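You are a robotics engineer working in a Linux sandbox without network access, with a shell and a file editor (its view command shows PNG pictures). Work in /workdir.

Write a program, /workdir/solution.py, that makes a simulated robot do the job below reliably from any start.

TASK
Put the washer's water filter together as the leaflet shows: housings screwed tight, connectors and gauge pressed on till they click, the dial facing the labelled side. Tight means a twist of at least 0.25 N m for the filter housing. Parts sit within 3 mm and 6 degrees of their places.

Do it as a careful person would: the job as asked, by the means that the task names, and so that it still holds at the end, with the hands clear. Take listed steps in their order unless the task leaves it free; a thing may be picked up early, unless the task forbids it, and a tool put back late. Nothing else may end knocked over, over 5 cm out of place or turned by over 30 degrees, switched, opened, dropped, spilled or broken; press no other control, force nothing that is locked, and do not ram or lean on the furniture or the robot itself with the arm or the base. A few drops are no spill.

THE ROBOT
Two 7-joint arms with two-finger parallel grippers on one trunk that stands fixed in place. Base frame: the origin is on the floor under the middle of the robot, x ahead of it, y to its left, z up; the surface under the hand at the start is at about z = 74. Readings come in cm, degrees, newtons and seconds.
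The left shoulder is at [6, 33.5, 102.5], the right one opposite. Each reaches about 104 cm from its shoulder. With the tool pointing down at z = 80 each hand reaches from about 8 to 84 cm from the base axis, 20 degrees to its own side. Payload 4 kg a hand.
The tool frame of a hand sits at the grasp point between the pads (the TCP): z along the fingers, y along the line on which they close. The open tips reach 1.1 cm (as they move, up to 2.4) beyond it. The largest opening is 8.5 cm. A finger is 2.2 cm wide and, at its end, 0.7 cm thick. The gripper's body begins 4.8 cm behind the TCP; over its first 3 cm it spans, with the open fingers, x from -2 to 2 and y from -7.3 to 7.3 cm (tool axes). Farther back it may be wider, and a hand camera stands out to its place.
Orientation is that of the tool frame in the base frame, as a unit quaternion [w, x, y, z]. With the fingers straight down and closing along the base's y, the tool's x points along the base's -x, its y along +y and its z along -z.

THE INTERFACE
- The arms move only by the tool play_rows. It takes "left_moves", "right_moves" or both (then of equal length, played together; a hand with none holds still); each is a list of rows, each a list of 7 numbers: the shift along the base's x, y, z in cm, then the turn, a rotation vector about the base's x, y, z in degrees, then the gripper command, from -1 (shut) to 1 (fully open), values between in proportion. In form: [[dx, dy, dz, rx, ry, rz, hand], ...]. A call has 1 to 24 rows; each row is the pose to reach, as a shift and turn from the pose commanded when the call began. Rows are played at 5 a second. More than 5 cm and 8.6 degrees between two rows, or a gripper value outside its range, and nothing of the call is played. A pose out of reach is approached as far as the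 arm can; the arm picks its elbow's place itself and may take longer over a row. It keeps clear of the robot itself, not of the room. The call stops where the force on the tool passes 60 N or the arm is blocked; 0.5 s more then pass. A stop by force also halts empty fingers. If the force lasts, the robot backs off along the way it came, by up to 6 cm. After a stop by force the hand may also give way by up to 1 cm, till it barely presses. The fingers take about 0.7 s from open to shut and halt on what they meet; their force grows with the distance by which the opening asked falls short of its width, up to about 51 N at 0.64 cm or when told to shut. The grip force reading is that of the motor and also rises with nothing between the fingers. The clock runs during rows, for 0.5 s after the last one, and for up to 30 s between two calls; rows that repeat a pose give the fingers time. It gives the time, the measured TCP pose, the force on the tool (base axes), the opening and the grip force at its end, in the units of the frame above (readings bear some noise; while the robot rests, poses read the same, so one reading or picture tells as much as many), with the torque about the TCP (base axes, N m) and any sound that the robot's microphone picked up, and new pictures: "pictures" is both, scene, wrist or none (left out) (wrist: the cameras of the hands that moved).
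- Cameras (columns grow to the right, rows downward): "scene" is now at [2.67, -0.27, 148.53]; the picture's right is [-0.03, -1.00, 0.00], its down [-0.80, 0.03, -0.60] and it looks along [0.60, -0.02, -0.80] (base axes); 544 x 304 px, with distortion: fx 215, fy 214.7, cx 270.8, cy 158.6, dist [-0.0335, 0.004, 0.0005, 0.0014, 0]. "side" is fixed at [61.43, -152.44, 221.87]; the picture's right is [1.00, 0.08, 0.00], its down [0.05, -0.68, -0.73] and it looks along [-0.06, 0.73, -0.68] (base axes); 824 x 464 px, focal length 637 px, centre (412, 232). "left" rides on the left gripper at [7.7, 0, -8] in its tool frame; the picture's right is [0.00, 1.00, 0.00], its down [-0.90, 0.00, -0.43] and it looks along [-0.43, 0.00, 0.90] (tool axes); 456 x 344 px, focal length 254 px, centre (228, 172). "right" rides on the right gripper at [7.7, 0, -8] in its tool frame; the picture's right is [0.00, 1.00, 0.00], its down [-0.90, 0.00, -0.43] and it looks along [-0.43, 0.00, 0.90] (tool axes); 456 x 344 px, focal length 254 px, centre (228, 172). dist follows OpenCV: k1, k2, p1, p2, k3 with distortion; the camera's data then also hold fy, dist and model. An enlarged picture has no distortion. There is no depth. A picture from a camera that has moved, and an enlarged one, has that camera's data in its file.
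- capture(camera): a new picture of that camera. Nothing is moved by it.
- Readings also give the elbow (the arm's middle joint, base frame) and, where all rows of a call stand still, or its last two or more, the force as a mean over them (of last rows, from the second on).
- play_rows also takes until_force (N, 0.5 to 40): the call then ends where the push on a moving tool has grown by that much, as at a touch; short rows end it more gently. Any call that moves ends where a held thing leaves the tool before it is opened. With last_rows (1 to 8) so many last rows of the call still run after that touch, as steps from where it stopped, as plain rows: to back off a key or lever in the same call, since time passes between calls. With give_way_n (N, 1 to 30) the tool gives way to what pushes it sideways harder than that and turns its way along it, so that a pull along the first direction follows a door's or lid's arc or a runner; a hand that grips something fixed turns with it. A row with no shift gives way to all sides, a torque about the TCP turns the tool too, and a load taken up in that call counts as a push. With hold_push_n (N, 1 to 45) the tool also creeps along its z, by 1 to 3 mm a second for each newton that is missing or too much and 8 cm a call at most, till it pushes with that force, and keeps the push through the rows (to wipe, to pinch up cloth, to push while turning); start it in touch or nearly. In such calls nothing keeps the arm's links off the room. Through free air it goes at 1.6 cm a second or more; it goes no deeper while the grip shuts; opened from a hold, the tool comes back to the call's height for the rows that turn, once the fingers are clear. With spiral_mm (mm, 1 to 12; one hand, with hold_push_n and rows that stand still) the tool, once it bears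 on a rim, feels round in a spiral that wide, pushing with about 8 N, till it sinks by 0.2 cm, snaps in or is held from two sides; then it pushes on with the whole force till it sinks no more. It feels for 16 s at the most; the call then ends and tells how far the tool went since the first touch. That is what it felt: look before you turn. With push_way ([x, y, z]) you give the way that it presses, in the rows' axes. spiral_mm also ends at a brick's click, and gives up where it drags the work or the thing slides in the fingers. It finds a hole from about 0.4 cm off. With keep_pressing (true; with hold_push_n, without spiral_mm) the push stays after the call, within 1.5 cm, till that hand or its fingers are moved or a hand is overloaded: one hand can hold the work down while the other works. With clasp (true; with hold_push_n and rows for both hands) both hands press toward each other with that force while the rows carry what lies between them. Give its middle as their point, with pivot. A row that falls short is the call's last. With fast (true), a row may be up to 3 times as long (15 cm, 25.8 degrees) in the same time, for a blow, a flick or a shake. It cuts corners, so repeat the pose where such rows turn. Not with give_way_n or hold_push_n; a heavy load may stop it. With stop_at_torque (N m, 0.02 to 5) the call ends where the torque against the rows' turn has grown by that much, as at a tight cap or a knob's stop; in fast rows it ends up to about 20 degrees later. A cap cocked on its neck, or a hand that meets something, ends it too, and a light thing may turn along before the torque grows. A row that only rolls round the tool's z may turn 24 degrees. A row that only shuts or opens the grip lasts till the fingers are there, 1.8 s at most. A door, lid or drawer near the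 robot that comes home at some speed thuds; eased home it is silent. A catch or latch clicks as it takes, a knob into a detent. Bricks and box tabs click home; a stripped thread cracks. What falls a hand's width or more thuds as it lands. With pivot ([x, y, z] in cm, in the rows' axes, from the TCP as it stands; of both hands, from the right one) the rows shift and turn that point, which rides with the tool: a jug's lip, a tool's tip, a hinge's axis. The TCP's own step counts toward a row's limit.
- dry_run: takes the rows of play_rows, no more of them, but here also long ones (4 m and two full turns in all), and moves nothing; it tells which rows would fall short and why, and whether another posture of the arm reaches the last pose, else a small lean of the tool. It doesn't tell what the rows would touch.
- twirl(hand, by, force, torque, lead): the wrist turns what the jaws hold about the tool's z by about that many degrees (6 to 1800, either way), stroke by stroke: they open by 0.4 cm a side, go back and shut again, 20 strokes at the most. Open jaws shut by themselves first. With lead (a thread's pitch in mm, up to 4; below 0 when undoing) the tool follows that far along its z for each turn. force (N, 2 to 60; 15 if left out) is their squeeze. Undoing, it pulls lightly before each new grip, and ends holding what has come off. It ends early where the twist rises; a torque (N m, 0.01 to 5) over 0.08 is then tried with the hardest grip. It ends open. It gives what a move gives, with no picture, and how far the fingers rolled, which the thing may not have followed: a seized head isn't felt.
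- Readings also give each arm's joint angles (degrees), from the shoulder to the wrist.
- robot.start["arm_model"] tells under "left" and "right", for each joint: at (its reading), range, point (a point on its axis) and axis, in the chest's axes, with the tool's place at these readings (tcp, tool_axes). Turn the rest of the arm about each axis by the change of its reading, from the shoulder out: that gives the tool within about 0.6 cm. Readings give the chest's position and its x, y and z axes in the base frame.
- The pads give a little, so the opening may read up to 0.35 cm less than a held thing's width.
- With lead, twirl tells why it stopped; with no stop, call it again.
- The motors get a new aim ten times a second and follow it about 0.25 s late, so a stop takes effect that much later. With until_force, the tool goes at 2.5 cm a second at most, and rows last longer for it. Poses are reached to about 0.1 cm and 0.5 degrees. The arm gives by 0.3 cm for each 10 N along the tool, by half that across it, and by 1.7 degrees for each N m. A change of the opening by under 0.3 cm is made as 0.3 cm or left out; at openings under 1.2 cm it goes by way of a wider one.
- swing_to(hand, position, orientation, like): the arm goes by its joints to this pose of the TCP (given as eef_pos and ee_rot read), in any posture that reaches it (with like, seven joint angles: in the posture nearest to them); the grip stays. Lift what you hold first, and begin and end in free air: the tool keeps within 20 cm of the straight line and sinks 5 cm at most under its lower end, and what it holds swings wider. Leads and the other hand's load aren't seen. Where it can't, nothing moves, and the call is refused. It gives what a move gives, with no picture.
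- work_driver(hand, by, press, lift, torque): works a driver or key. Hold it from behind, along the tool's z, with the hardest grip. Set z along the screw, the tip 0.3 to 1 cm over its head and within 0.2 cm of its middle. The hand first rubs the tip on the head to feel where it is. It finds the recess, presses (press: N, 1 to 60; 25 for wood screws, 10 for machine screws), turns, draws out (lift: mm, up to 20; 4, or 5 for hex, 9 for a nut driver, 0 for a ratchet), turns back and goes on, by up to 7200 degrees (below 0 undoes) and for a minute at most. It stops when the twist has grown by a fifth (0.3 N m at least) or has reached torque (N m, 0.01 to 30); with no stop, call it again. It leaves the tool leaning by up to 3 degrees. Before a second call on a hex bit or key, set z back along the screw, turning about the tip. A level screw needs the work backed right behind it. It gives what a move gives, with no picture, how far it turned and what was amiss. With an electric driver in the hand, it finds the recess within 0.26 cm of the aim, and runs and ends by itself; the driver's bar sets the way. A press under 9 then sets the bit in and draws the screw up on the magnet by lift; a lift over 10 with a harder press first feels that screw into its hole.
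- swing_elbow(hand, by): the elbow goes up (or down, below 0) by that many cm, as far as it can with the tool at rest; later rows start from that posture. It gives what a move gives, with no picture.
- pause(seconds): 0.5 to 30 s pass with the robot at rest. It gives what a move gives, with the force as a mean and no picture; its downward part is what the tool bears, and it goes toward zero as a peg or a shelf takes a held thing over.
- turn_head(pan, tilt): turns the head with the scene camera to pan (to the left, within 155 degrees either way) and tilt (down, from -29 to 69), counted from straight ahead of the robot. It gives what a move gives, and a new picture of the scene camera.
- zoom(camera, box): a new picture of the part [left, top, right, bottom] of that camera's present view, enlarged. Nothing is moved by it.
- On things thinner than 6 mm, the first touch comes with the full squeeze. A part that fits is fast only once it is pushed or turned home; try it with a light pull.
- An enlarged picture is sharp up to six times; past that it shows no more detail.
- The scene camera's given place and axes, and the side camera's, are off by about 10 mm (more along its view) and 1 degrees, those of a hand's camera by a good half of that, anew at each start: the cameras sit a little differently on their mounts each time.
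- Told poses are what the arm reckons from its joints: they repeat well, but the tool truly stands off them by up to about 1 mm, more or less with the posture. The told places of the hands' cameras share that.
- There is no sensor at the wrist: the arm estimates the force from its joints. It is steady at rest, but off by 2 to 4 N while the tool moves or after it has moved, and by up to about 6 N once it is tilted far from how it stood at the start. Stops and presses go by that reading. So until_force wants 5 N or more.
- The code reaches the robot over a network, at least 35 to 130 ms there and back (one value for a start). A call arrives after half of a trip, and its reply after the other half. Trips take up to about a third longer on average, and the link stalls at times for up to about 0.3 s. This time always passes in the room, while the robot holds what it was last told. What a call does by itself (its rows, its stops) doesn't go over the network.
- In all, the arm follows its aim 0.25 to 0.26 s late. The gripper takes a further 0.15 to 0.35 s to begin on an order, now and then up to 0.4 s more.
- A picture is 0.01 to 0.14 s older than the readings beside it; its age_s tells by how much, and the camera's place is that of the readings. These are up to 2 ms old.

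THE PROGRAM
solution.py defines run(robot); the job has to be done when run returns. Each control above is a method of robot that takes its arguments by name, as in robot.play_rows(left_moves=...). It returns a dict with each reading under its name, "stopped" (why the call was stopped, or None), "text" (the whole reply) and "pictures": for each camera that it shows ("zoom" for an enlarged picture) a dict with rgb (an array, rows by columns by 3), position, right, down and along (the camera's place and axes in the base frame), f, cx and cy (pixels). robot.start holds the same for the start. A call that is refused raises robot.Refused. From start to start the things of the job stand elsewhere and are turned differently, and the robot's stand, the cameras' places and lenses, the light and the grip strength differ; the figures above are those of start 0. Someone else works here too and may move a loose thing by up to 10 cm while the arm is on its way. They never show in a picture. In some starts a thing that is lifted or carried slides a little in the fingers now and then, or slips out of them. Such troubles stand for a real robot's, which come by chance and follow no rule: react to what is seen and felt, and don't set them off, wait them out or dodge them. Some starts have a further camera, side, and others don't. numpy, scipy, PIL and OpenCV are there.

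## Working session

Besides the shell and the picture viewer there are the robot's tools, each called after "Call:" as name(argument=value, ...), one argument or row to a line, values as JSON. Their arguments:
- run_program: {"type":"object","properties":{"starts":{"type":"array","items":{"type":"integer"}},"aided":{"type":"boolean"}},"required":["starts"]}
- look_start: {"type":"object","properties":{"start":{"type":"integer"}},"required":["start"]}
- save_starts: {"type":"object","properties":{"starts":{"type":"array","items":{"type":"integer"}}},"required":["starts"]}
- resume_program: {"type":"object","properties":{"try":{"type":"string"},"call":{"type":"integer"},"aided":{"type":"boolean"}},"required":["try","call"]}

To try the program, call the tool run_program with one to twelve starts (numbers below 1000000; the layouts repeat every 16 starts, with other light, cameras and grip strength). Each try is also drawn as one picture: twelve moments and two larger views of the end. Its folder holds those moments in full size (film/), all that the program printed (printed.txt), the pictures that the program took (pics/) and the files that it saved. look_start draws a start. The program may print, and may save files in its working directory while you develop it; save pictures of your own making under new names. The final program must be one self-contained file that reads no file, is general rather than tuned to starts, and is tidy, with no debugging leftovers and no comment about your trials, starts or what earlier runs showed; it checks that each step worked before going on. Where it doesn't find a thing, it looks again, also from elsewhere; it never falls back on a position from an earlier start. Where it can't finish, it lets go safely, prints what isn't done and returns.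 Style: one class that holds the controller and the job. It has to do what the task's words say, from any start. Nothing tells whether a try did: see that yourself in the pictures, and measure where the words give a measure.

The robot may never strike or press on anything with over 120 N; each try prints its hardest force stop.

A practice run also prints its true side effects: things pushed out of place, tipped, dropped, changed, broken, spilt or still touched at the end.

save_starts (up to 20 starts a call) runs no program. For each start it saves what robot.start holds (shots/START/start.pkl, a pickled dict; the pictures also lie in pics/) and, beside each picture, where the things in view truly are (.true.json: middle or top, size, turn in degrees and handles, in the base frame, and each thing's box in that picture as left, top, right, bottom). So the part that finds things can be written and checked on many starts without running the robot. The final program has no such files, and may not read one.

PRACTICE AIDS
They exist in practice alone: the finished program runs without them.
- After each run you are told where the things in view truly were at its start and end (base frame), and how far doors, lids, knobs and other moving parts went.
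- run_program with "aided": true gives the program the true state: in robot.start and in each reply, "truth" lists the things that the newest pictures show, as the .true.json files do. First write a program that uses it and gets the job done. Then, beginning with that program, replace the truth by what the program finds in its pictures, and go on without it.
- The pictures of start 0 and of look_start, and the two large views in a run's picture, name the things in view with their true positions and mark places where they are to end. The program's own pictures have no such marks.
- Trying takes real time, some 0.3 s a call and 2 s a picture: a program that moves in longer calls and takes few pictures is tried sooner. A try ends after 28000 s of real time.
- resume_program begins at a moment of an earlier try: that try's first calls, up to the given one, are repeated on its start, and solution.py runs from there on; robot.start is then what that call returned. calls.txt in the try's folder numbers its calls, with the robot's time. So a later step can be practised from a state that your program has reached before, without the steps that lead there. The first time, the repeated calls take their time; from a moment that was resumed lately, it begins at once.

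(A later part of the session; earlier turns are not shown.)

```bash
cd /workdir; ls; ls runs | tail -8; wc -l src/*
```

```text
build.sh
exp
pics
runs
shots
solution.py
src
start0
tools
view
017_start26
017_start28
017_start29
017_start31
018_start0
018_start1
018_start3
018_start5
  257 src/a_geo.py
  130 src/b_things.py
  286 src/c_sight.py
  152 src/d_motion.py
  188 src/e_look.py
   67 src/f_plan.py
  218 src/g_job.py
   75 src/x_dev.py
 1373 total
```

```bash
cd /workdir; cat src/a_geo.py src/b_things.py src/c_sight.py
```

```text
"""Puts the washer's water filter together as its leaflet shows.

Lengths are in cm and angles in degrees. A pose is a 4 x 4 matrix; most helpers also take
stacks of them. Everything on the table is modelled by convex pieces, which serve both to
find it in pictures and to keep the hands clear of it.
"""
import re
from types import SimpleNamespace

import cv2
import numpy as np
from scipy.ndimage import gaussian_filter1d
from scipy.optimize import least_squares
from scipy.spatial.transform import Rotation

UP = np.array([0.0, 0.0, 1.0])


# ------------------------------------------------------------------------------------ poses

def shift(x=0.0, y=0.0, z=0.0):
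    x, y, z = np.broadcast_arrays(x, y, z)
    pose = np.tile(np.eye(4), x.shape + (1, 1))
    pose[..., :3, 3] = np.stack([x, y, z], -1)
    return pose


def turn(axis, degrees):
    i, j = {'x': (1, 2), 'y': (2, 0), 'z': (0, 1)}[axis]
    angle = np.radians(degrees)
    pose = np.tile(np.eye(4), np.shape(angle) + (1, 1))
    pose[..., i, i] = pose[..., j, j] = np.cos(angle)
    pose[..., j, i], pose[..., i, j] = np.sin(angle), -np.sin(angle)
    return pose


def twist(six):
    """The pose of a shift followed by a rotation vector."""
    pose = shift(*six[:3])
    pose[:3, :3] = Rotation.from_rotvec(six[3:], degrees=True).as_matrix()
    return pose


def step_between(start, end):
    """The shift and the rotation vector, in base axes, that lead from one pose to another."""
    rotation = Rotation.from_matrix(end[:3, :3] @ start[:3, :3].T)
    return np.r_[end[:3, 3] - start[:3, 3], rotation.as_rotvec(degrees=True)]


def line(start, end, count):
    """Evenly spaced poses after start, up to end."""
    step = step_between(start, end)
    base = shift(*-start[:3, 3]) @ start
    return [shift(*start[:3, 3]) @ twist(step * k / count) @ base for k in range(1, count + 1)]


def row_share(start, end):
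    """How many of the longest rows it takes from one pose to another."""
    step = step_between(start, end)
    return max(length(step[:3]) / 4.8, length(step[3:]) / 8.3)


def apply(pose, points):
    return points @ np.swapaxes(pose[..., :3, :3], -1, -2) + pose[..., None, :3, 3]


def place(pose, point):
    return pose[..., :3, :3] @ point + pose[..., :3, 3]


def length(vectors):
    return np.linalg.norm(vectors, axis=-1)


def unit(vectors):
    return vectors / np.maximum(length(vectors), 1e-9)[..., None]


def tilt(pose):
    """Angle between a pose's z axis and the vertical."""
    return np.degrees(np.arccos(np.clip(pose[..., 2, 2], -1, 1)))


def heading(pose):
    """The turn about the vertical of an upright or downward pose."""
    return np.degrees(np.arctan2(-pose[..., 0, 1], pose[..., 1, 1]))


def pointing_down(yaw, lean=0.0):
    """A tool orientation; with lean, the fingers swing away from the hand camera's side."""
    return turn('z', yaw) @ turn('y', 180.0 - lean)


# ------------------------------------------------------------------------------------- arms

SIDES = {'left': 1, 'right': -1}
SHOULDER = np.array([6.0, 33.0, 102.48])
UPPER_ARM, FOREARM, WRIST_TO_TCP = 42.07, 31.43, 30.95
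LINK_OFFSETS = (1.18, -1.3)
JOINT_LOW = np.array([-165, 0, -165, 8, -150, 10, -168])
JOINT_HIGH = np.array([165, 120, 165, 143, 150, 115, 168])
SWIVEL = 22.0           # how far the elbow is held out from its highest place
SWIVEL_PLAY = 14.0      # and by how much it may wander
FULL_OPENING = 8.5
LENS = shift(7.7, 0, -8) @ turn('y', -25.6) @ turn('z', 90)


def shoulder(hand):
    return SHOULDER * (1, SIDES[hand], 1)


def wrist_offset(hand, poses):
    return poses[..., :3, 3] - WRIST_TO_TCP * poses[..., :3, 2] - shoulder(hand)


def elbow_axes(hand, reach):
    """The directions up and outward, square to the line from shoulder to wrist."""
    along = unit(reach)
    up = unit(UP - along[..., 2:] * along)
    return up, np.cross(up, along) * SIDES[hand]


def zyz(matrix):
    return np.degrees(np.stack([np.arctan2(matrix[..., 1, 2], matrix[..., 0, 2]),
                                np.arccos(np.clip(matrix[..., 2, 2], -1, 1)),
                                np.arctan2(matrix[..., 2, 1], -matrix[..., 2, 0])], -1))


def plain_joints(hand, poses, swivel):
    """Elbow-up inverse kinematics of an arm without sideways offsets; beyond reach joint 4 is 0."""
    reach = wrist_offset(hand, poses)
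    span = length(reach)[..., None]
    up, out = elbow_axes(hand, reach)
    near = np.clip((UPPER_ARM ** 2 - FOREARM ** 2 + span ** 2) / (2 * span * UPPER_ARM), -.9999, .9999)
    aside = np.cos(np.radians(swivel)) * up + np.sin(np.radians(swivel)) * out
    z = near * reach / span + np.sqrt(1 - near ** 2) * aside
    x = unit(reach - z * np.sum(reach * z, -1, keepdims=True))
    upper = np.stack([x, np.cross(z, x), z], -1)
    bend = (span[..., 0] ** 2 - UPPER_ARM ** 2 - FOREARM ** 2) / (2 * UPPER_ARM * FOREARM)
    elbow = np.degrees(np.arccos(np.clip(bend, -1, 1)))
    lower = upper @ turn('y', elbow)[..., :3, :3]
    wrist = np.swapaxes(lower, -1, -2) @ (poses @ turn('z', 180))[..., :3, :3]
    side = SIDES[hand]
    return np.concatenate([zyz(upper) * (-side, 1, side), elbow[..., None], zyz(wrist) * (side, 1, side)], -1)


def pose_for(hand, joints, offsets=LINK_OFFSETS):
    """Forward kinematics."""
    side = SIDES[hand]
    q = np.moveaxis(joints * (-side, 1, side, 1, side, 1, side), -1, 0)
    return (shift(*shoulder(hand)) @ turn('z', q[0]) @ turn('y', q[1]) @ shift(y=side * offsets[0])
            @ turn('z', q[2]) @ shift(z=UPPER_ARM) @ turn('y', q[3]) @ shift(0, side * offsets[1], FOREARM)
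            @ turn('z', q[4]) @ turn('y', q[5]) @ turn('z', q[6] + 180) @ shift(z=WRIST_TO_TCP))


def joints_for(hand, poses, swivel=SWIVEL):
    """Inverse kinematics, corrected once for the links' sideways offsets."""
    joints = plain_joints(hand, poses, swivel)
    corrected = poses.copy()
    corrected[..., :3, 3] -= (pose_for(hand, joints) - pose_for(hand, joints, (0, 0)))[..., :3, 3]
    return plain_joints(hand, corrected, swivel)


def slack(hand, poses):
    """Degrees by which the worst joint stays in its working range, wherever the elbow wanders."""
    joints = np.stack([joints_for(hand, poses, SWIVEL + play) for play in (-SWIVEL_PLAY, SWIVEL_PLAY)])
    off_trunk = 3 * (wrist_offset(hand, poses)[..., 0] - 12)
    return np.minimum(np.minimum(joints - JOINT_LOW, JOINT_HIGH - joints).min(axis=(0, -1)), off_trunk)


def within_reach(hand, poses, margin=1.0):
    """The poses, drawn level toward the shoulder where the arm would be stretched."""
    reach = wrist_offset(hand, poses)
    allowed = np.sqrt(np.maximum((UPPER_ARM + FOREARM - margin) ** 2 - reach[..., 2] ** 2, 0))
    back = unit(reach[..., :2]) * np.maximum(length(reach[..., :2]) - allowed, 0)[..., None]
    return shift(-back[..., 0], -back[..., 1]) @ poses


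def standoff(hand, grasps):
    """From where a hand looks at what it is about to take."""
    return within_reach(hand, grasps @ shift(z=-8), 1.5)


def tip_reach(opening):
    """How far the fingertips stand beyond the TCP."""
    return np.sqrt(5.75 ** 2 - (opening / 2 - 0.55) ** 2) - 3.3


def hand_spheres(opening):
    """Spheres (x, y, z, radius) in the tool frame that cover fingers, body, cameras and wrist."""
    half, tip = opening / 2, tip_reach(opening)
    finger = [(x, half + y, tip - back, 0) for x in (-1.1, -.37, .37, 1.1)
              for back, thick in ((0, .7), (.7, .8), (1.4, 1.15), (2.4, 1.3), (3.5, 1.3)) for y in (0, thick)]
    links = [(x, y, z, 1.1) for x in (-.7, .7)
             for y, z in ((half + 1.1, tip - 4.3), (half + 2.1, tip - 5.6), (half * .6 + 3.7, tip * .5 - 6.3))]
    one_side = np.array(finger + links + [(0, 3, -6.9, 2.1), (0, 5, -9, 2), (6, 3.3, -14, 2.3)])
    middle = [(0, 0, -6.9, 2.1), (0, 0, -10.5, 4.2), (0, 0, -14, 4.4), (0, 0, -19, 4.6), (0, 0, -25, 5.5),
              (0, 0, -31, 6), (8, 0, -8.8, 1.9), (6, 0, -10.5, 1.6), (6, 0, -14, 2.3), (-4.3, 0, -10.5, 2.2)]
    return np.vstack([one_side, one_side * (1, -1, 1, 1), middle])


# ----------------------------------------------------------------------------------- shapes

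def turned(profile, colour, at=np.eye(4), core=(0.0, 0.0)):
    """A convex piece: (height, radius) pairs swept round a rectangle of half sides core."""
    profile, core = np.array(profile, float), np.array(core, float)
    angles = (np.arange(48) + .5) * np.pi / 24
    round_ = np.stack([np.cos(angles), np.sin(angles)], -1)
    corners = np.vstack([np.c_[np.sign(round_) * core + radius * round_, np.full(48, z)] for z, radius in profile])
    corners = apply(at, corners)
    middle = corners.mean(0)
    return SimpleNamespace(profile=profile, core=core, colour=colour, inverse=np.linalg.inv(at), corners=corners,
                           middle=middle, size=length(corners - middle).max())


def post(radius, bottom, top, colour, x=0.0, y=0.0, bevel=0.0):
    return turned([(bottom, radius), (top - bevel - 1e-3, radius), (top, radius - bevel)], colour, shift(x, y))


def block(xs, ys, bottom, top, colour, at=np.eye(4)):
    core = (np.ptp(xs) / 2 - .1, np.ptp(ys) / 2 - .1)
    return turned([(bottom, .1), (top, .1)], colour, at @ shift(np.mean(xs), np.mean(ys)), core)


def grounded(piece):
    """The piece, drawn as it is but solid down into the table."""
    piece.profile[0, 0] = -5
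    return piece


def distance_to(piece, points):
    """Signed distance of points, given in the frame of the piece's thing."""
    local = points @ piece.inverse[:3, :3].T + piece.inverse[:3, 3]
    heights, radii = piece.profile.T
    beside = np.abs(local[..., :2]) - piece.core
    across = (length(np.maximum(beside, 0)) + np.minimum(beside.max(-1), 0)
              - np.interp(local[..., 2], heights, radii))
    along = np.maximum(heights[0] - local[..., 2], local[..., 2] - heights[-1])
    return np.hypot(np.maximum(across, 0), np.maximum(along, 0)) + np.minimum(np.maximum(across, along), 0)


def clearance(poses, spheres, things):
    """For each pose, the least gap (up to 3 cm) between the things and spheres or points that ride on it."""
    points = apply(poses, spheres[:, :3])
    radii = np.broadcast_to(spheres[:, 3:].sum(1), points.shape[:-1])
    gaps = np.full(radii.shape, 3.0)
    for thing in things:
        local = (points - thing.pose[:3, 3]) @ thing.pose[:3, :3]
        near = length(np.maximum(np.abs(local - thing.middle) - thing.half_sides, 0)) - radii < 3
        if near.any():
            nearest = np.min([distance_to(piece, local[near]) for piece in thing.pieces], 0)
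            gaps[near] = np.minimum(gaps[near], nearest - radii[near])
    return gaps.min(-1)


def lowest(poses, spheres):
    return (apply(poses, spheres[:, :3])[..., 2] - spheres[:, 3:].sum(1)).min(-1)


# ----------------------------------------------------------------------------------- things
# The manifold's frame has its origin on the table under the middle boss, x away from the
# labelled side and y toward IN. A part's frame has its origin at its foot and z up its axis.

TABLE = 74.0
WORK_AREA = np.array([[24.0, -60.0], [112.0, 60.0]])
BOSSES = {'sediment': (8.2, 'white'), 'carbon': (0.0, 'black'), 'resin': (-8.2, 'orange')}
PORTS = {'inlet': (14.6, 'blue'), 'outlet': (-14.6, 'green')}
GAUGE_PORT = -19.2
BOSS_TOP, SPIGOT_TOP, PORT_TOP, GAUGE_PORT_TOP, RACK_TOP = 4.3, 5.8, 5.3, 4.35, 1.2

MANIFOLD = [block((-5.2, 5.2), (-22.5, 18.5), 0, .3, None), block((-3.6, 3.6), (-20.9, 16.9), .3, 2.65, 'dark'),
            block((-3.6, 3.6), (-20.9, 16.9), 2.65, 2.7, 'dark'),
            *(post(2.2, 2.7, BOSS_TOP, 'dark', y=y, bevel=.2) for y, _ in BOSSES.values()),
            *(post(.65, BOSS_TOP, SPIGOT_TOP, colour, y=y, bevel=.2) for y, colour in BOSSES.values()),
            *(post(1.4, 2.7, 3.5, colour, y=y) for y, colour in PORTS.values()),
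            *(post(1.03, 3.5, PORT_TOP, 'brass', y=y, bevel=.1) for y, _ in PORTS.values()),
            post(.88, 2.7, GAUGE_PORT_TOP, 'brass', y=GAUGE_PORT, bevel=.1)]
RACK = [block((9.12, 13.86), (-8.45, 18.45), 0, .45, 'wood'),
        block((10.1, 10.68), (-6.6, 16.5), .45, RACK_TOP, 'wood'), block((12.3, 12.88), (-6.6, 16.5), .45, RACK_TOP, 'wood')]
STAND = [block((9.5, 13.5), (-24.1, -11.8), 0, .8, 'wood'),
         post(1.18, .8, 2.05, 'wood', 11.5, -14.8), post(1.0, .8, 2.3, 'wood', 11.5, -20.8)]
FIXTURES = [grounded(piece) for piece in MANIFOLD + RACK + STAND]
LEDGES = np.array([0, RACK_TOP, 2.7, BOSS_TOP])
LEAFLET = [block((0, .4), (-21, 21), 0, 30.5, 'white', turn('y', 30))]
SPINS = turn('z', np.arange(0, 360, 15))
FACINGS = turn('z', np.array([0, 180]))


def fingers(opening):
    """The two fingers, in the tool frame."""
    half, tip = opening / 2, tip_reach(opening)
    return [block((-1.2, 1.2), (side * half, side * (half + thick)), tip - 8, tip - back, None)
            for side in (-1, 1) for back, thick in ((0, .8), (1.2, 1.4), (3.5, 3.5))]


def make_hold(height, lean, depth, width, final=False, at=np.eye(4)):
    """A grasp across a part's axis with the fingertips depth beyond it; a final one can seat the part."""
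    pose = at @ shift(z=height) @ pointing_down(0, lean) @ shift(z=depth - tip_reach(width))
    return SimpleNamespace(pose=pose, width=width, final=final, lean=abs(lean))


def top_holds(height, depth, width, final_lean):
    return [make_hold(height, lean, depth * np.cos(np.radians(2 * lean)), width, abs(lean) <= final_lean)
            for lean in (0, -15, 15, -30, 30)]


def side_holds(heights, radius, width, final_lean=0, at=np.eye(4)):
    """Grasps of a lying part, as deep as the table allows and less so."""
    holds = []
    for lean in range(45, 136, 15):
        angle = np.radians(lean)
        depth = min(1.2, (radius - .13 - 1.1 * abs(np.cos(angle))) / np.sin(angle))
        holds += [make_hold(height, sign * lean, depth - less, width, lean <= final_lean, at)
                  for height in heights for sign in (1, -1) for less in (0, min(radius / 3, .5))]
    return holds


def end_holds(height, depths):
    """Grasps of a lying part from end to end."""
    return [make_hold(0, 0, depth, height, at=shift(z=height / 2) @ turn('x', 90) @ facing)
            for depth in depths for facing in FACINGS]


def make_thing(name, pieces, key, rests, **more):
    """Something to look for by its key piece's colour; rests are its ways to stand over the origin."""
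    points = np.vstack([piece.corners for piece in pieces])
    return SimpleNamespace(name=name, pieces=pieces, key=key, rests=np.array(rests), pose=None, points=points,
                           middle=(points.min(0) + points.max(0)) / 2, half_sides=np.ptp(points, axis=0) / 2, **more)


def make_part(kind, name, pieces, key, holds, y, levels, radius=None, standing=(0,), spins=SPINS):
    """A part with its seat at y; its foot has the given levels as it enters, first rests and is home."""
    height = max(piece.corners[:, 2].max() for piece in pieces)
    centred = shift(z=-height / 2)
    standing = [shift(z=height / 2) @ turn('y', angle) @ centred for angle in standing]
< truncated lines 336-398 >
...9, .35)),
    'white': ((-.055, .11, .05), (.035, .06, .25)),
    'grey': ((-.075, .16, -.15), (.04, .06, .35)),
    'teal': ((-.21, .15, -.3), (.05, .06, .2)),
    'red': ((.74, .03, -.85), (.12, .08, .3)),
    'orange': ((.33, -.63, -.55), (.06, .17, .3)),
    'yellow': ((.04, -.54, .05), (.04, .16, .22)),
    'brass': ((.15, -.57, -.5), (.06, .2, .45)),
    'green': ((-.52, -.28, -.3), (.11, .11, .35)),
    'blue': ((-.46, .59, -.55), (.12, .1, .35))}
LIKENESS, SURE_LIKENESS = .5, .72
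CONTRASTS = np.array([[.25, 1.0, .5], [.25, -1.0, .5], [.25, 0.0, -1.0]], np.float32)


def camera_pose(picture):
    pose = shift(*picture['position'])
    pose[:3, :3] = Rotation.from_matrix(np.array([picture[axis] for axis in ('right', 'down', 'along')]).T).as_matrix()
    return pose


def make_view(picture, camera, things):
    """The view of an undistorted picture, taken from the given camera pose."""
    view = SimpleNamespace(camera=camera, focal=picture['f'], centre=np.array([picture['cx'], picture['cy']]) - .5,
                           rgb=picture['rgb'].astype(np.float32), hidden=np.zeros(picture['rgb'].shape[:2], bool))
    pixels = np.argwhere(~cover(view, things))[::23]
    bare = pixels[in_work_area(on_level(view, pixels[:, ::-1], TABLE))]
    view.rgb /= np.median(view.rgb[tuple((bare if len(bare) > 50 else pixels).T)], 0) + 1e-3
    return view


def in_work_area(places):
    return np.all((places[..., :2] > WORK_AREA[0]) & (places[..., :2] < WORK_AREA[1]), -1)


def project(view, points):
    local = (points - view.camera[:3, 3]) @ view.camera[:3, :3]
    return local[..., :2] / np.maximum(local[..., 2:], 1.0) * view.focal + view.centre


def on_level(view, pixels, height):
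    """Where the pixels' rays meet a level plane."""
    rays = np.insert((pixels - view.centre) / view.focal, 2, 1, -1) @ view.camera[:3, :3].T
    return view.camera[:3, 3] + rays * (height - view.camera[2, 3]) / np.minimum(rays[..., 2:], -.05)


def set_on(view, thing, pose, level):
    """The pose, slid along its line of sight till the thing's lowest point is on the level."""
    middle = place(pose, thing.middle)
    return shift(*on_level(view, project(view, middle), middle[2] + level - lowest(pose, thing.points)) - middle) @ pose


def pixels_per_cm(view, point):
    return view.focal / max((point - view.camera[:3, 3]) @ view.camera[:3, 2], 1.0)


def reframe(view, corner, size, scale):
    """The view's picture from a corner on, scaled; what lies outside it counts as hidden."""
    warp = np.c_[np.eye(2), -np.asarray(corner)] * scale
    rgb = cv2.GaussianBlur(view.rgb, (0, 0), .45 / scale) if scale < .8 else view.rgb
    size = tuple(int(side) for side in size)
    return SimpleNamespace(camera=view.camera, focal=view.focal * scale, centre=(view.centre - corner) * scale,
                           rgb=cv2.warpAffine(rgb, warp, size, borderMode=cv2.BORDER_REPLICATE),
                           hidden=cv2.warpAffine(view.hidden.astype(np.uint8), warp, size, borderValue=1) > 0)


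def close_up(view, pieces, poses, margin, scale):
    """The part of the view that shows the pieces at any of the poses, with a margin in pixels."""
    corners = np.vstack([piece.corners[::4] for piece in pieces])
    pixels = project(view, apply(np.array(poses), corners)).reshape(-1, 2).clip(0, view.hidden.shape[::-1])
    corner = np.floor(pixels.min(0) - margin)
    return reframe(view, corner, (pixels.max(0) + margin - corner) * scale + 1, scale)


def draw(view, pieces, pose):
    """Numbers each pixel by the piece that shows there, from 1; also gives the corners on each outline."""
    eye = (view.camera[:3, 3] - pose[:3, 3]) @ pose[:3, 2]
    labels, outlines = np.zeros(view.hidden.shape, np.uint8), {}
    for k in sorted(range(len(pieces)), key=lambda k: -round(abs(pieces[k].middle[2] - eye), 3)):
        pixels = project(view, apply(pose, pieces[k].corners))
        hull = cv2.convexHull(pixels.astype(np.float32), returnPoints=False)[:, 0]
        cv2.fillConvexPoly(labels, np.round(pixels[hull] * 16).astype(np.int32), k + 1, shift=4)
        outlines[k] = pieces[k].corners[hull]
    return labels, outlines


def cover(view, things):
    """The pixels on or next to the things."""
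    labels = np.zeros(view.hidden.shape, np.uint8)
    for thing in things:
        labels |= draw(view, thing.pieces, thing.pose)[0]
    return cv2.dilate(labels, np.ones((5, 5))) > 0


def masked(view, things):
    return SimpleNamespace(**{**vars(view), 'hidden': view.hidden | cover(view, things)})


def in_front_of(view, things, point):
    """The things that are not plainly farther from the camera than the point, seen from above."""
    away = length((point - view.camera[:3, 3])[:2])
    return [thing for thing in things
            if not 1 < length((place(thing.pose, thing.middle) - point)[:2])
            or length((place(thing.pose, thing.middle) - view.camera[:3, 3])[:2]) < away + 2]


def colour_chances(view, colours):
    """One channel for each colour: how likely a pixel is to show it rather than the table or wood."""
    red, green, blue = np.moveaxis(np.log((view.rgb + .06) / 1.06), -1, 0)
    shade = np.stack([red - green, blue - green, green], -1)
    means, spreads = np.array([COLOURS[name] for name in ('table', 'wood', *colours)], np.float32).transpose(1, 0, 2)
    fits = (1 + np.sum(((shade[..., None, :] - means) / spreads) ** 2, -1) / 6) ** -5
    return fits[..., 2:] / (fits[..., 2:] + fits[..., :1] + fits[..., 1:2] + 2e-3) * ~view.hidden[..., None]


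def colours_of(pieces):
    return sorted({piece.colour for piece in pieces} - {None})


def edge_directions(channels, sharp):
    """Twice the direction of the edge at each pixel, as a vector no longer than 1."""
    across, down = (cv2.Sobel(channels, cv2.CV_32F, *order) / 8 for order in ((1, 0), (0, 1)))
    doubled = np.stack([np.sum(across ** 2 - down ** 2, -1), 2 * np.sum(across * down, -1)], -1)
    return doubled / (np.sum(across ** 2 + down ** 2, -1, keepdims=True) + sharp ** 2)


def outline(view, pieces, pose):
    """Visible points on the pieces' outlines, in the thing's frame, with their outward normals in the picture."""
    labels, outlines = draw(view, pieces, pose)
    labels[view.hidden] = 0
    labels[[0, 1, -2, -1]] = labels[:, [0, 1, -2, -1]] = 0
    points, normals = [], []
    for k, corners in outlines.items():
        corners = np.vstack([corners, corners[:1]])
        sides = np.diff(project(view, apply(pose, corners)), axis=0)
        run = np.r_[0, np.cumsum(length(sides))]
        stations = np.linspace(0, run[-1], int(np.clip(run[-1] / 3, 12, 150)), endpoint=False)
        along = np.stack([np.interp(stations, run, column) for column in corners.T], -1)
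        outward = unit(sides)[np.searchsorted(run[:-1], stations, 'right') - 1, ::-1] * (1, -1)
        inside = np.round(project(view, apply(pose, along)) - outward).astype(int)
        visible = labels[tuple(np.clip(inside[:, ::-1], 0, np.array(labels.shape) - 1).T)] == k + 1
        points.append(along[visible])
        normals.append(outward[visible])
    return np.vstack(points), np.vstack(normals)


def nearest_edges(channels, pixels, normals, width):
    """How far along its normal each pixel's best edge lies, and how much that edge is to be trusted.

    The last channel tells where the thing's colours are; an edge at which they end is preferred.
    """
    offsets = np.arange(-width - 1.5, width + 1.6, .5)
    places = pixels[:, None] + normals[:, None] * offsets[:, None]
    sideways = normals[:, None, ::-1] * (1, -1)
    profile = sum(cv2.remap(channels, (places + k * sideways).astype(np.float32), None, cv2.INTER_LINEAR,
                            borderMode=cv2.BORDER_REPLICATE) for k in (-1, 0, 1)) / 3
    slope = 2 * length(gaussian_filter1d(profile[..., :3], 1.3, axis=1, order=1, mode='nearest'))
    ending = np.maximum(-gaussian_filter1d(profile[..., 3], 3, axis=1, order=1, mode='nearest'), 0)[:, 1:-1]
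    before, here, after = slope[:, :-2], slope[:, 1:-1], slope[:, 2:]
    peaks = (np.sqrt(here) * (1 + 15 * ending) * np.exp(-(offsets[1:-1] / width) ** 2)
             * ((here >= before) & (here >= after)))
    best = np.arange(len(pixels)), peaks.argmax(1)
    fraction = (before - after)[best] / np.minimum((before - 2 * here + after)[best], -1e-6)
    return offsets[1:-1][best[1]] + .25 * fraction.clip(-1, 1), np.minimum(here[best] / .04, 1) * (peaks[best] > 0)


def fit(view, pieces, pose, frame, play, widest=.4):
    """Moves a pose till its outlines lie on the picture's edges; play is its freedom in the given frame."""
    scale = pixels_per_cm(view, frame[:3, 3])
    view = close_up(view, pieces, [pose], 2 * scale, 1)
    channels = np.dstack([view.rgb @ CONTRASTS, colour_chances(view, colours_of(pieces)).max(-1)])
    inner, change = np.linalg.inv(frame) @ pose, np.zeros(6)
    for width in np.geomspace(widest, widest / 4, 6):
        pose = frame @ twist(change) @ inner
        points, normals = outline(view, pieces, pose)
        if len(points) < 12:
            break
        pixels = project(view, apply(pose, points))
        reach = max(width * scale, 1.5)
        offsets, trust = nearest_edges(channels, pixels, normals, reach)
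        slopes = np.stack([np.sum((project(view, apply(frame @ twist(change + nudge) @ inner, points)) - pixels)
                                  * normals, -1) for nudge in np.eye(6) * 1e-3], -1) * 1e3
        step, prior = np.zeros(6), 1 / np.square(play)
        for _ in range(8):
            weights = trust / (1 + ((offsets - slopes @ step) / (reach / 3)) ** 2) / (.05 * scale + .5) ** 2
            step = np.linalg.solve(slopes.T * weights @ slopes + np.diag(prior),
                                   slopes.T * weights @ offsets - prior * change)
        change = change + step
    return frame @ twist(change) @ inner


def extent(pieces):
    """The middle of a thing and its radius about that."""
    corners = np.vstack([piece.corners for piece in pieces])
    middle = (corners.min(0) + corners.max(0)) / 2
    return middle, length(corners - middle).max()


def stencil(view, pieces, pose, colours):
    """Weights on edge directions and colour chances that add up to about 1 where the pieces show."""
    labels = draw(view, pieces, pose)[0]
    left, top, width, height = cv2.boundingRect(cv2.dilate(labels, np.ones((7, 7))))
    box = np.s_[top:top + height, left:left + width]
    labels, shown = labels[box], ~view.hidden[box]
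    if np.count_nonzero(labels * shown) <= np.count_nonzero(labels) / 4:
        return None, None
    around = (cv2.dilate(labels, np.ones((7, 7))) > 0) & (labels == 0) & shown
    areas = np.array([[piece.colour == colour for colour in colours] for piece in pieces])[labels - (labels > 0)]
    areas &= labels[..., None] > 0
    lines = edge_directions(cv2.GaussianBlur(np.dstack([labels > 0, areas]).astype(np.float32), (0, 0), .6), .2)
    lines, areas = lines * shown[..., None], areas * shown[..., None]
    sizes = areas.sum((0, 1)) + 1e-3
    patches = (areas / sizes - .7 * around[..., None] / (around.sum() + 1)) * np.sqrt(sizes) / np.sqrt(sizes).sum()
    return (left, top), np.dstack([lines / (length(lines).sum() + 1e-3), patches]).astype(np.float32) * .6


def search(view, pieces, poses, span):
    """Slides each pose level by up to span; gives the best likeness to the picture and its pose."""
    middle, radius = extent(pieces)
    fineness = max(24 / radius, 4)
    scale, slide = fineness / pixels_per_cm(view, place(poses[0], middle)), int(span * fineness)
    window, colours = close_up(view, pieces, poses, (slide + 6) / scale, scale), colours_of(pieces)
    edges = edge_directions(window.rgb @ CONTRASTS, .02) * ~window.hidden[..., None]
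    seen = np.pad(np.dstack([edges, colour_chances(window, colours)]), ((slide, slide), (slide, slide), (0, 0)))
    best = -1.0, poses[0]
    for pose in poses:
        corner, weights = stencil(window, pieces, pose, colours)
        if corner is None:
            continue
        patch = seen[corner[1]:, corner[0]:][:weights.shape[0] + 2 * slide, :weights.shape[1] + 2 * slide]
        scores = sum(cv2.matchTemplate(patch[..., k], weights[..., k], cv2.TM_CCORR) for k in range(seen.shape[2]))
        _, score, _, peak = cv2.minMaxLoc(scores)
        if score > best[0]:
            here = place(pose, middle)
            best = score, shift(*on_level(window, project(window, here) + peak - slide, here[2]) - here) @ pose
    return best


def blobs(view, wanted, known):
    """Pixels at which the colour of a thing's key piece gathers over the work area, the likeliest first."""
    fineness = min(3, 15 / wanted.key.size)
    scale, size = fineness / pixels_per_cm(view, on_level(view, view.centre, TABLE)), fineness * wanted.key.size
    small = reframe(view, np.zeros(2), np.array(view.hidden.shape[::-1]) * scale, scale)
    places = on_level(small, np.indices(small.hidden.shape[::-1]).T, TABLE + wanted.middle[2])
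    chance = colour_chances(small, [wanted.key.colour])[..., 0] ** 2
    chance *= in_work_area(places) * (1 - .8 * cover(small, known))
    near, far = (cv2.GaussianBlur(chance, (0, 0), k * size, borderType=cv2.BORDER_CONSTANT) for k in (.85, 1.7))
    heights = near - .7 * far
    for _ in range(8):
        _, height, _, peak = cv2.minMaxLoc(heights)
        if height > .005:
            yield np.array(peak) / scale
        cv2.circle(heights, peak, int(1.3 * size + 2), 0, -1)


def mosaic(views):
    """One view out of several that were taken from the same place."""
    focal, centre, size = 830, np.array([760, 220]), (1520, 600)
    tiles = [reframe(view, view.centre - centre * view.focal / focal, size, focal / view.focal) for view in views]
    weights = np.array([cv2.distanceTransform(np.uint8(~tile.hidden), cv2.DIST_L1, 3) for tile in tiles]) + 1e-4
    rgb = sum(tile.rgb * weight[..., None] for tile, weight in zip(tiles, weights / weights.sum(0)))
    return SimpleNamespace(camera=views[0].camera, focal=focal, centre=centre, rgb=rgb, hidden=weights.max(0) < 1)


def calibrate(sightings):
    """A hand camera's mounting error and the manifold's pose, from pairs of told camera pose and pose seen from it."""
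    def misfit(values):
        error, manifold = twist(values[:6]), twist(np.r_[values[6:9], 0, 0, values[9]])
        misses = []
        for told, seen in sightings:
            looked_at = told[:3, 3] + told[:3, 2] * (seen[2, 3] - told[2, 3]) / told[2, 2]
            around = looked_at + 6 * np.vstack([np.eye(3)[:2], -np.eye(3)[:2]])
            misses.append(apply(told @ error @ np.linalg.inv(told) @ seen @ np.linalg.inv(manifold), around) - around)
        return np.r_[np.ravel(misses) / .1, values[:6], (values[8] - TABLE) / .1]
    start = np.r_[np.zeros(6), step_between(np.eye(4), sightings[0][1])[[0, 1, 2, 5]]]
    result = least_squares(misfit, start, loss='soft_l1')
    return twist(result.x[:6]), twist(np.r_[result.x[6:9], 0, 0, result.x[9]]), np.abs(result.fun[:-7]).max() * .1
```

```bash
cd /workdir; sed -n 72,130p src/b_things.py; sed -n 1,20p src/c_sight.py
```

```text
def make_part(kind, name, pieces, key, holds, y, levels, radius=None, standing=(0,), spins=SPINS):
    """A part with its seat at y; its foot has the given levels as it enters, first rests and is home."""
    height = max(piece.corners[:, 2].max() for piece in pieces)
    centred = shift(z=-height / 2)
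    standing = [shift(z=height / 2) @ turn('y', angle) @ centred for angle in standing]
    lying = list(shift(z=radius) @ turn('z', np.arange(0, 360, 10)) @ turn('y', -90) @ centred) if radius else []
    return make_thing(name, pieces, pieces[key], standing + lying, kind=kind, holds=holds, spins=spins, height=height,
                 entry=levels[0], rest=levels[1], seat=shift(0, y, levels[2]), stands=bool(standing), lying=np.reshape(lying[::3], (-1, 4, 4)), seated=False)


def ring(name, y):
    pieces = [turned([(0, 2.5), (.07, 2.68), (.25, 2.75), (.43, 2.68), (.5, 2.5)], 'red'), post(2.25, .24, .26, None)]
    holds = [make_hold(0, 0, depth, .77, True, shift(0, 2.36, .25) @ turn('x', -roll) @ facing)
             for roll, depth in ((0, .16), (10, .25)) for facing in FACINGS]
    return make_part('ring', f'sealing ring of the {name} stage', pieces, 0, holds, y, (SPIGOT_TOP, BOSS_TOP, 2.65))


def cartridge(name, y, colour):
    pieces = [post(1.89, 0, .5, 'grey'), post(1.87, .5, 7.5, colour), post(1.89, 7.5, 8, 'grey', bevel=.1)]
    holds = top_holds(6.9, 1.0, 3.78, 30) + side_holds([6.2], 1.89, 3.78, 45)
    return make_part('cartridge', f'{name} cartridge', pieces, 1, holds, y, (SPIGOT_TOP, BOSS_TOP, BOSS_TOP), 1.89)


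def housing(name, y):
    pieces = [post(2.83, 0, 1.9, 'white'), post(2.58, 1.9, 9.65, 'teal', bevel=.3)]
    holds = top_holds(8.4, .8, 5.17, 0) + side_holds([5.8], 2.65, 5.17)
    return make_part('housing', f'housing of the {name} stage', pieces, 1, holds, y, (BOSS_TOP + 8, 3.95, 3.2), 2.76, (0, 180))


def strainer(y):
    pieces = [post(.6, 0, .01, None), turned([(.01, .6), (.1, .7), (.3, .7)], 'yellow'), post(.63, .3, 2.85, None),
              post(.7, 2.85, 3.2, 'yellow', bevel=.1)]
    holds = top_holds(2.65, .35, 1.35, 15) + side_holds([1.6], .7, 1.35) + end_holds(3.2, (0, .4))
    return make_part('strainer', 'strainer', pieces, 3, holds, y, (PORT_TOP, 3.5, 3.5), .7, (0, 180))


def connector(name, y, colour):
    pieces = [turned([(0, 1.38), (3.5, 1.38), (3.8, 1.09)], colour), post(.65, 3.8, 6, colour, bevel=.1)]
    holds = top_holds(5.1, .9, 1.28, 0) + side_holds([2.2], 1.38, 2.76) + end_holds(6.0, (.6, .9))
    return make_part('connector', f'{name} connector', pieces, 0, holds, y, (PORT_TOP + 1.4, PORT_TOP - .3, 3.5), 1.38)


def gauge():
    """Its dial faces along -x."""
    pieces = [turned([(0, .4), (.1, .49), (1.6, .49)], 'brass'), post(.76, 1.6, 2.6, 'brass'),
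              turned([(-1.0, 2.1), (.77, 2.1), (.92, 1.95)], None, shift(z=4.6) @ turn('y', 90))]
    holds = top_holds(4.6, .8, 4.19, 30) + [hold for angle in (0, -40, 40) for hold in side_holds(
        [0], .98, 4.19, 0 if angle else 60, shift(z=4.6) @ turn('x', angle))]
    return make_part('gauge', 'gauge', pieces, 1, holds, GAUGE_PORT, (GAUGE_PORT_TOP, 2.85, 2.75), .98, (), FACINGS)


def parts_in_order():
    """The parts, in the order of the leaflet's steps."""
    return [*(ring(name, y) for name, (y, _) in BOSSES.items()),
            *(cartridge(name, y, colour) for name, (y, colour) in BOSSES.items()),
            *(housing(name, y) for name, (y, _) in BOSSES.items()), strainer(PORTS['inlet'][0]),
            *(connector(name, y, colour) for name, (y, colour) in PORTS.items()), gauge()]


# ------------------------------------------------------------------------------------ sight
# A view holds a picture in multiples of the table's colour, which takes out exposure and
# colour cast. A colour is the mean and spread of log(red/green), log(blue/green), log(green).

COLOURS = {
    'table': ((0.0, 0.0, -.08), (.025, .045, .25)),
    'wood': ((.11, -.15, -.25), (.05, .08, .35)),
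    'dark': ((-.08, .16, -.85), (.05, .08, .35)),
    'black': ((-.03, .07, -1.4), (.06, .09, .35)),
    'white': ((-.055, .11, .05), (.035, .06, .25)),
    'grey': ((-.075, .16, -.15), (.04, .06, .35)),
    'teal': ((-.21, .15, -.3), (.05, .06, .2)),
    'red': ((.74, .03, -.85), (.12, .08, .3)),
    'orange': ((.33, -.63, -.55), (.06, .17, .3)),
    'yellow': ((.04, -.54, .05), (.04, .16, .22)),
    'brass': ((.15, -.57, -.5), (.06, .2, .45)),
    'green': ((-.52, -.28, -.3), (.11, .11, .35)),
    'blue': ((-.46, .59, -.55), (.12, .1, .35))}
```

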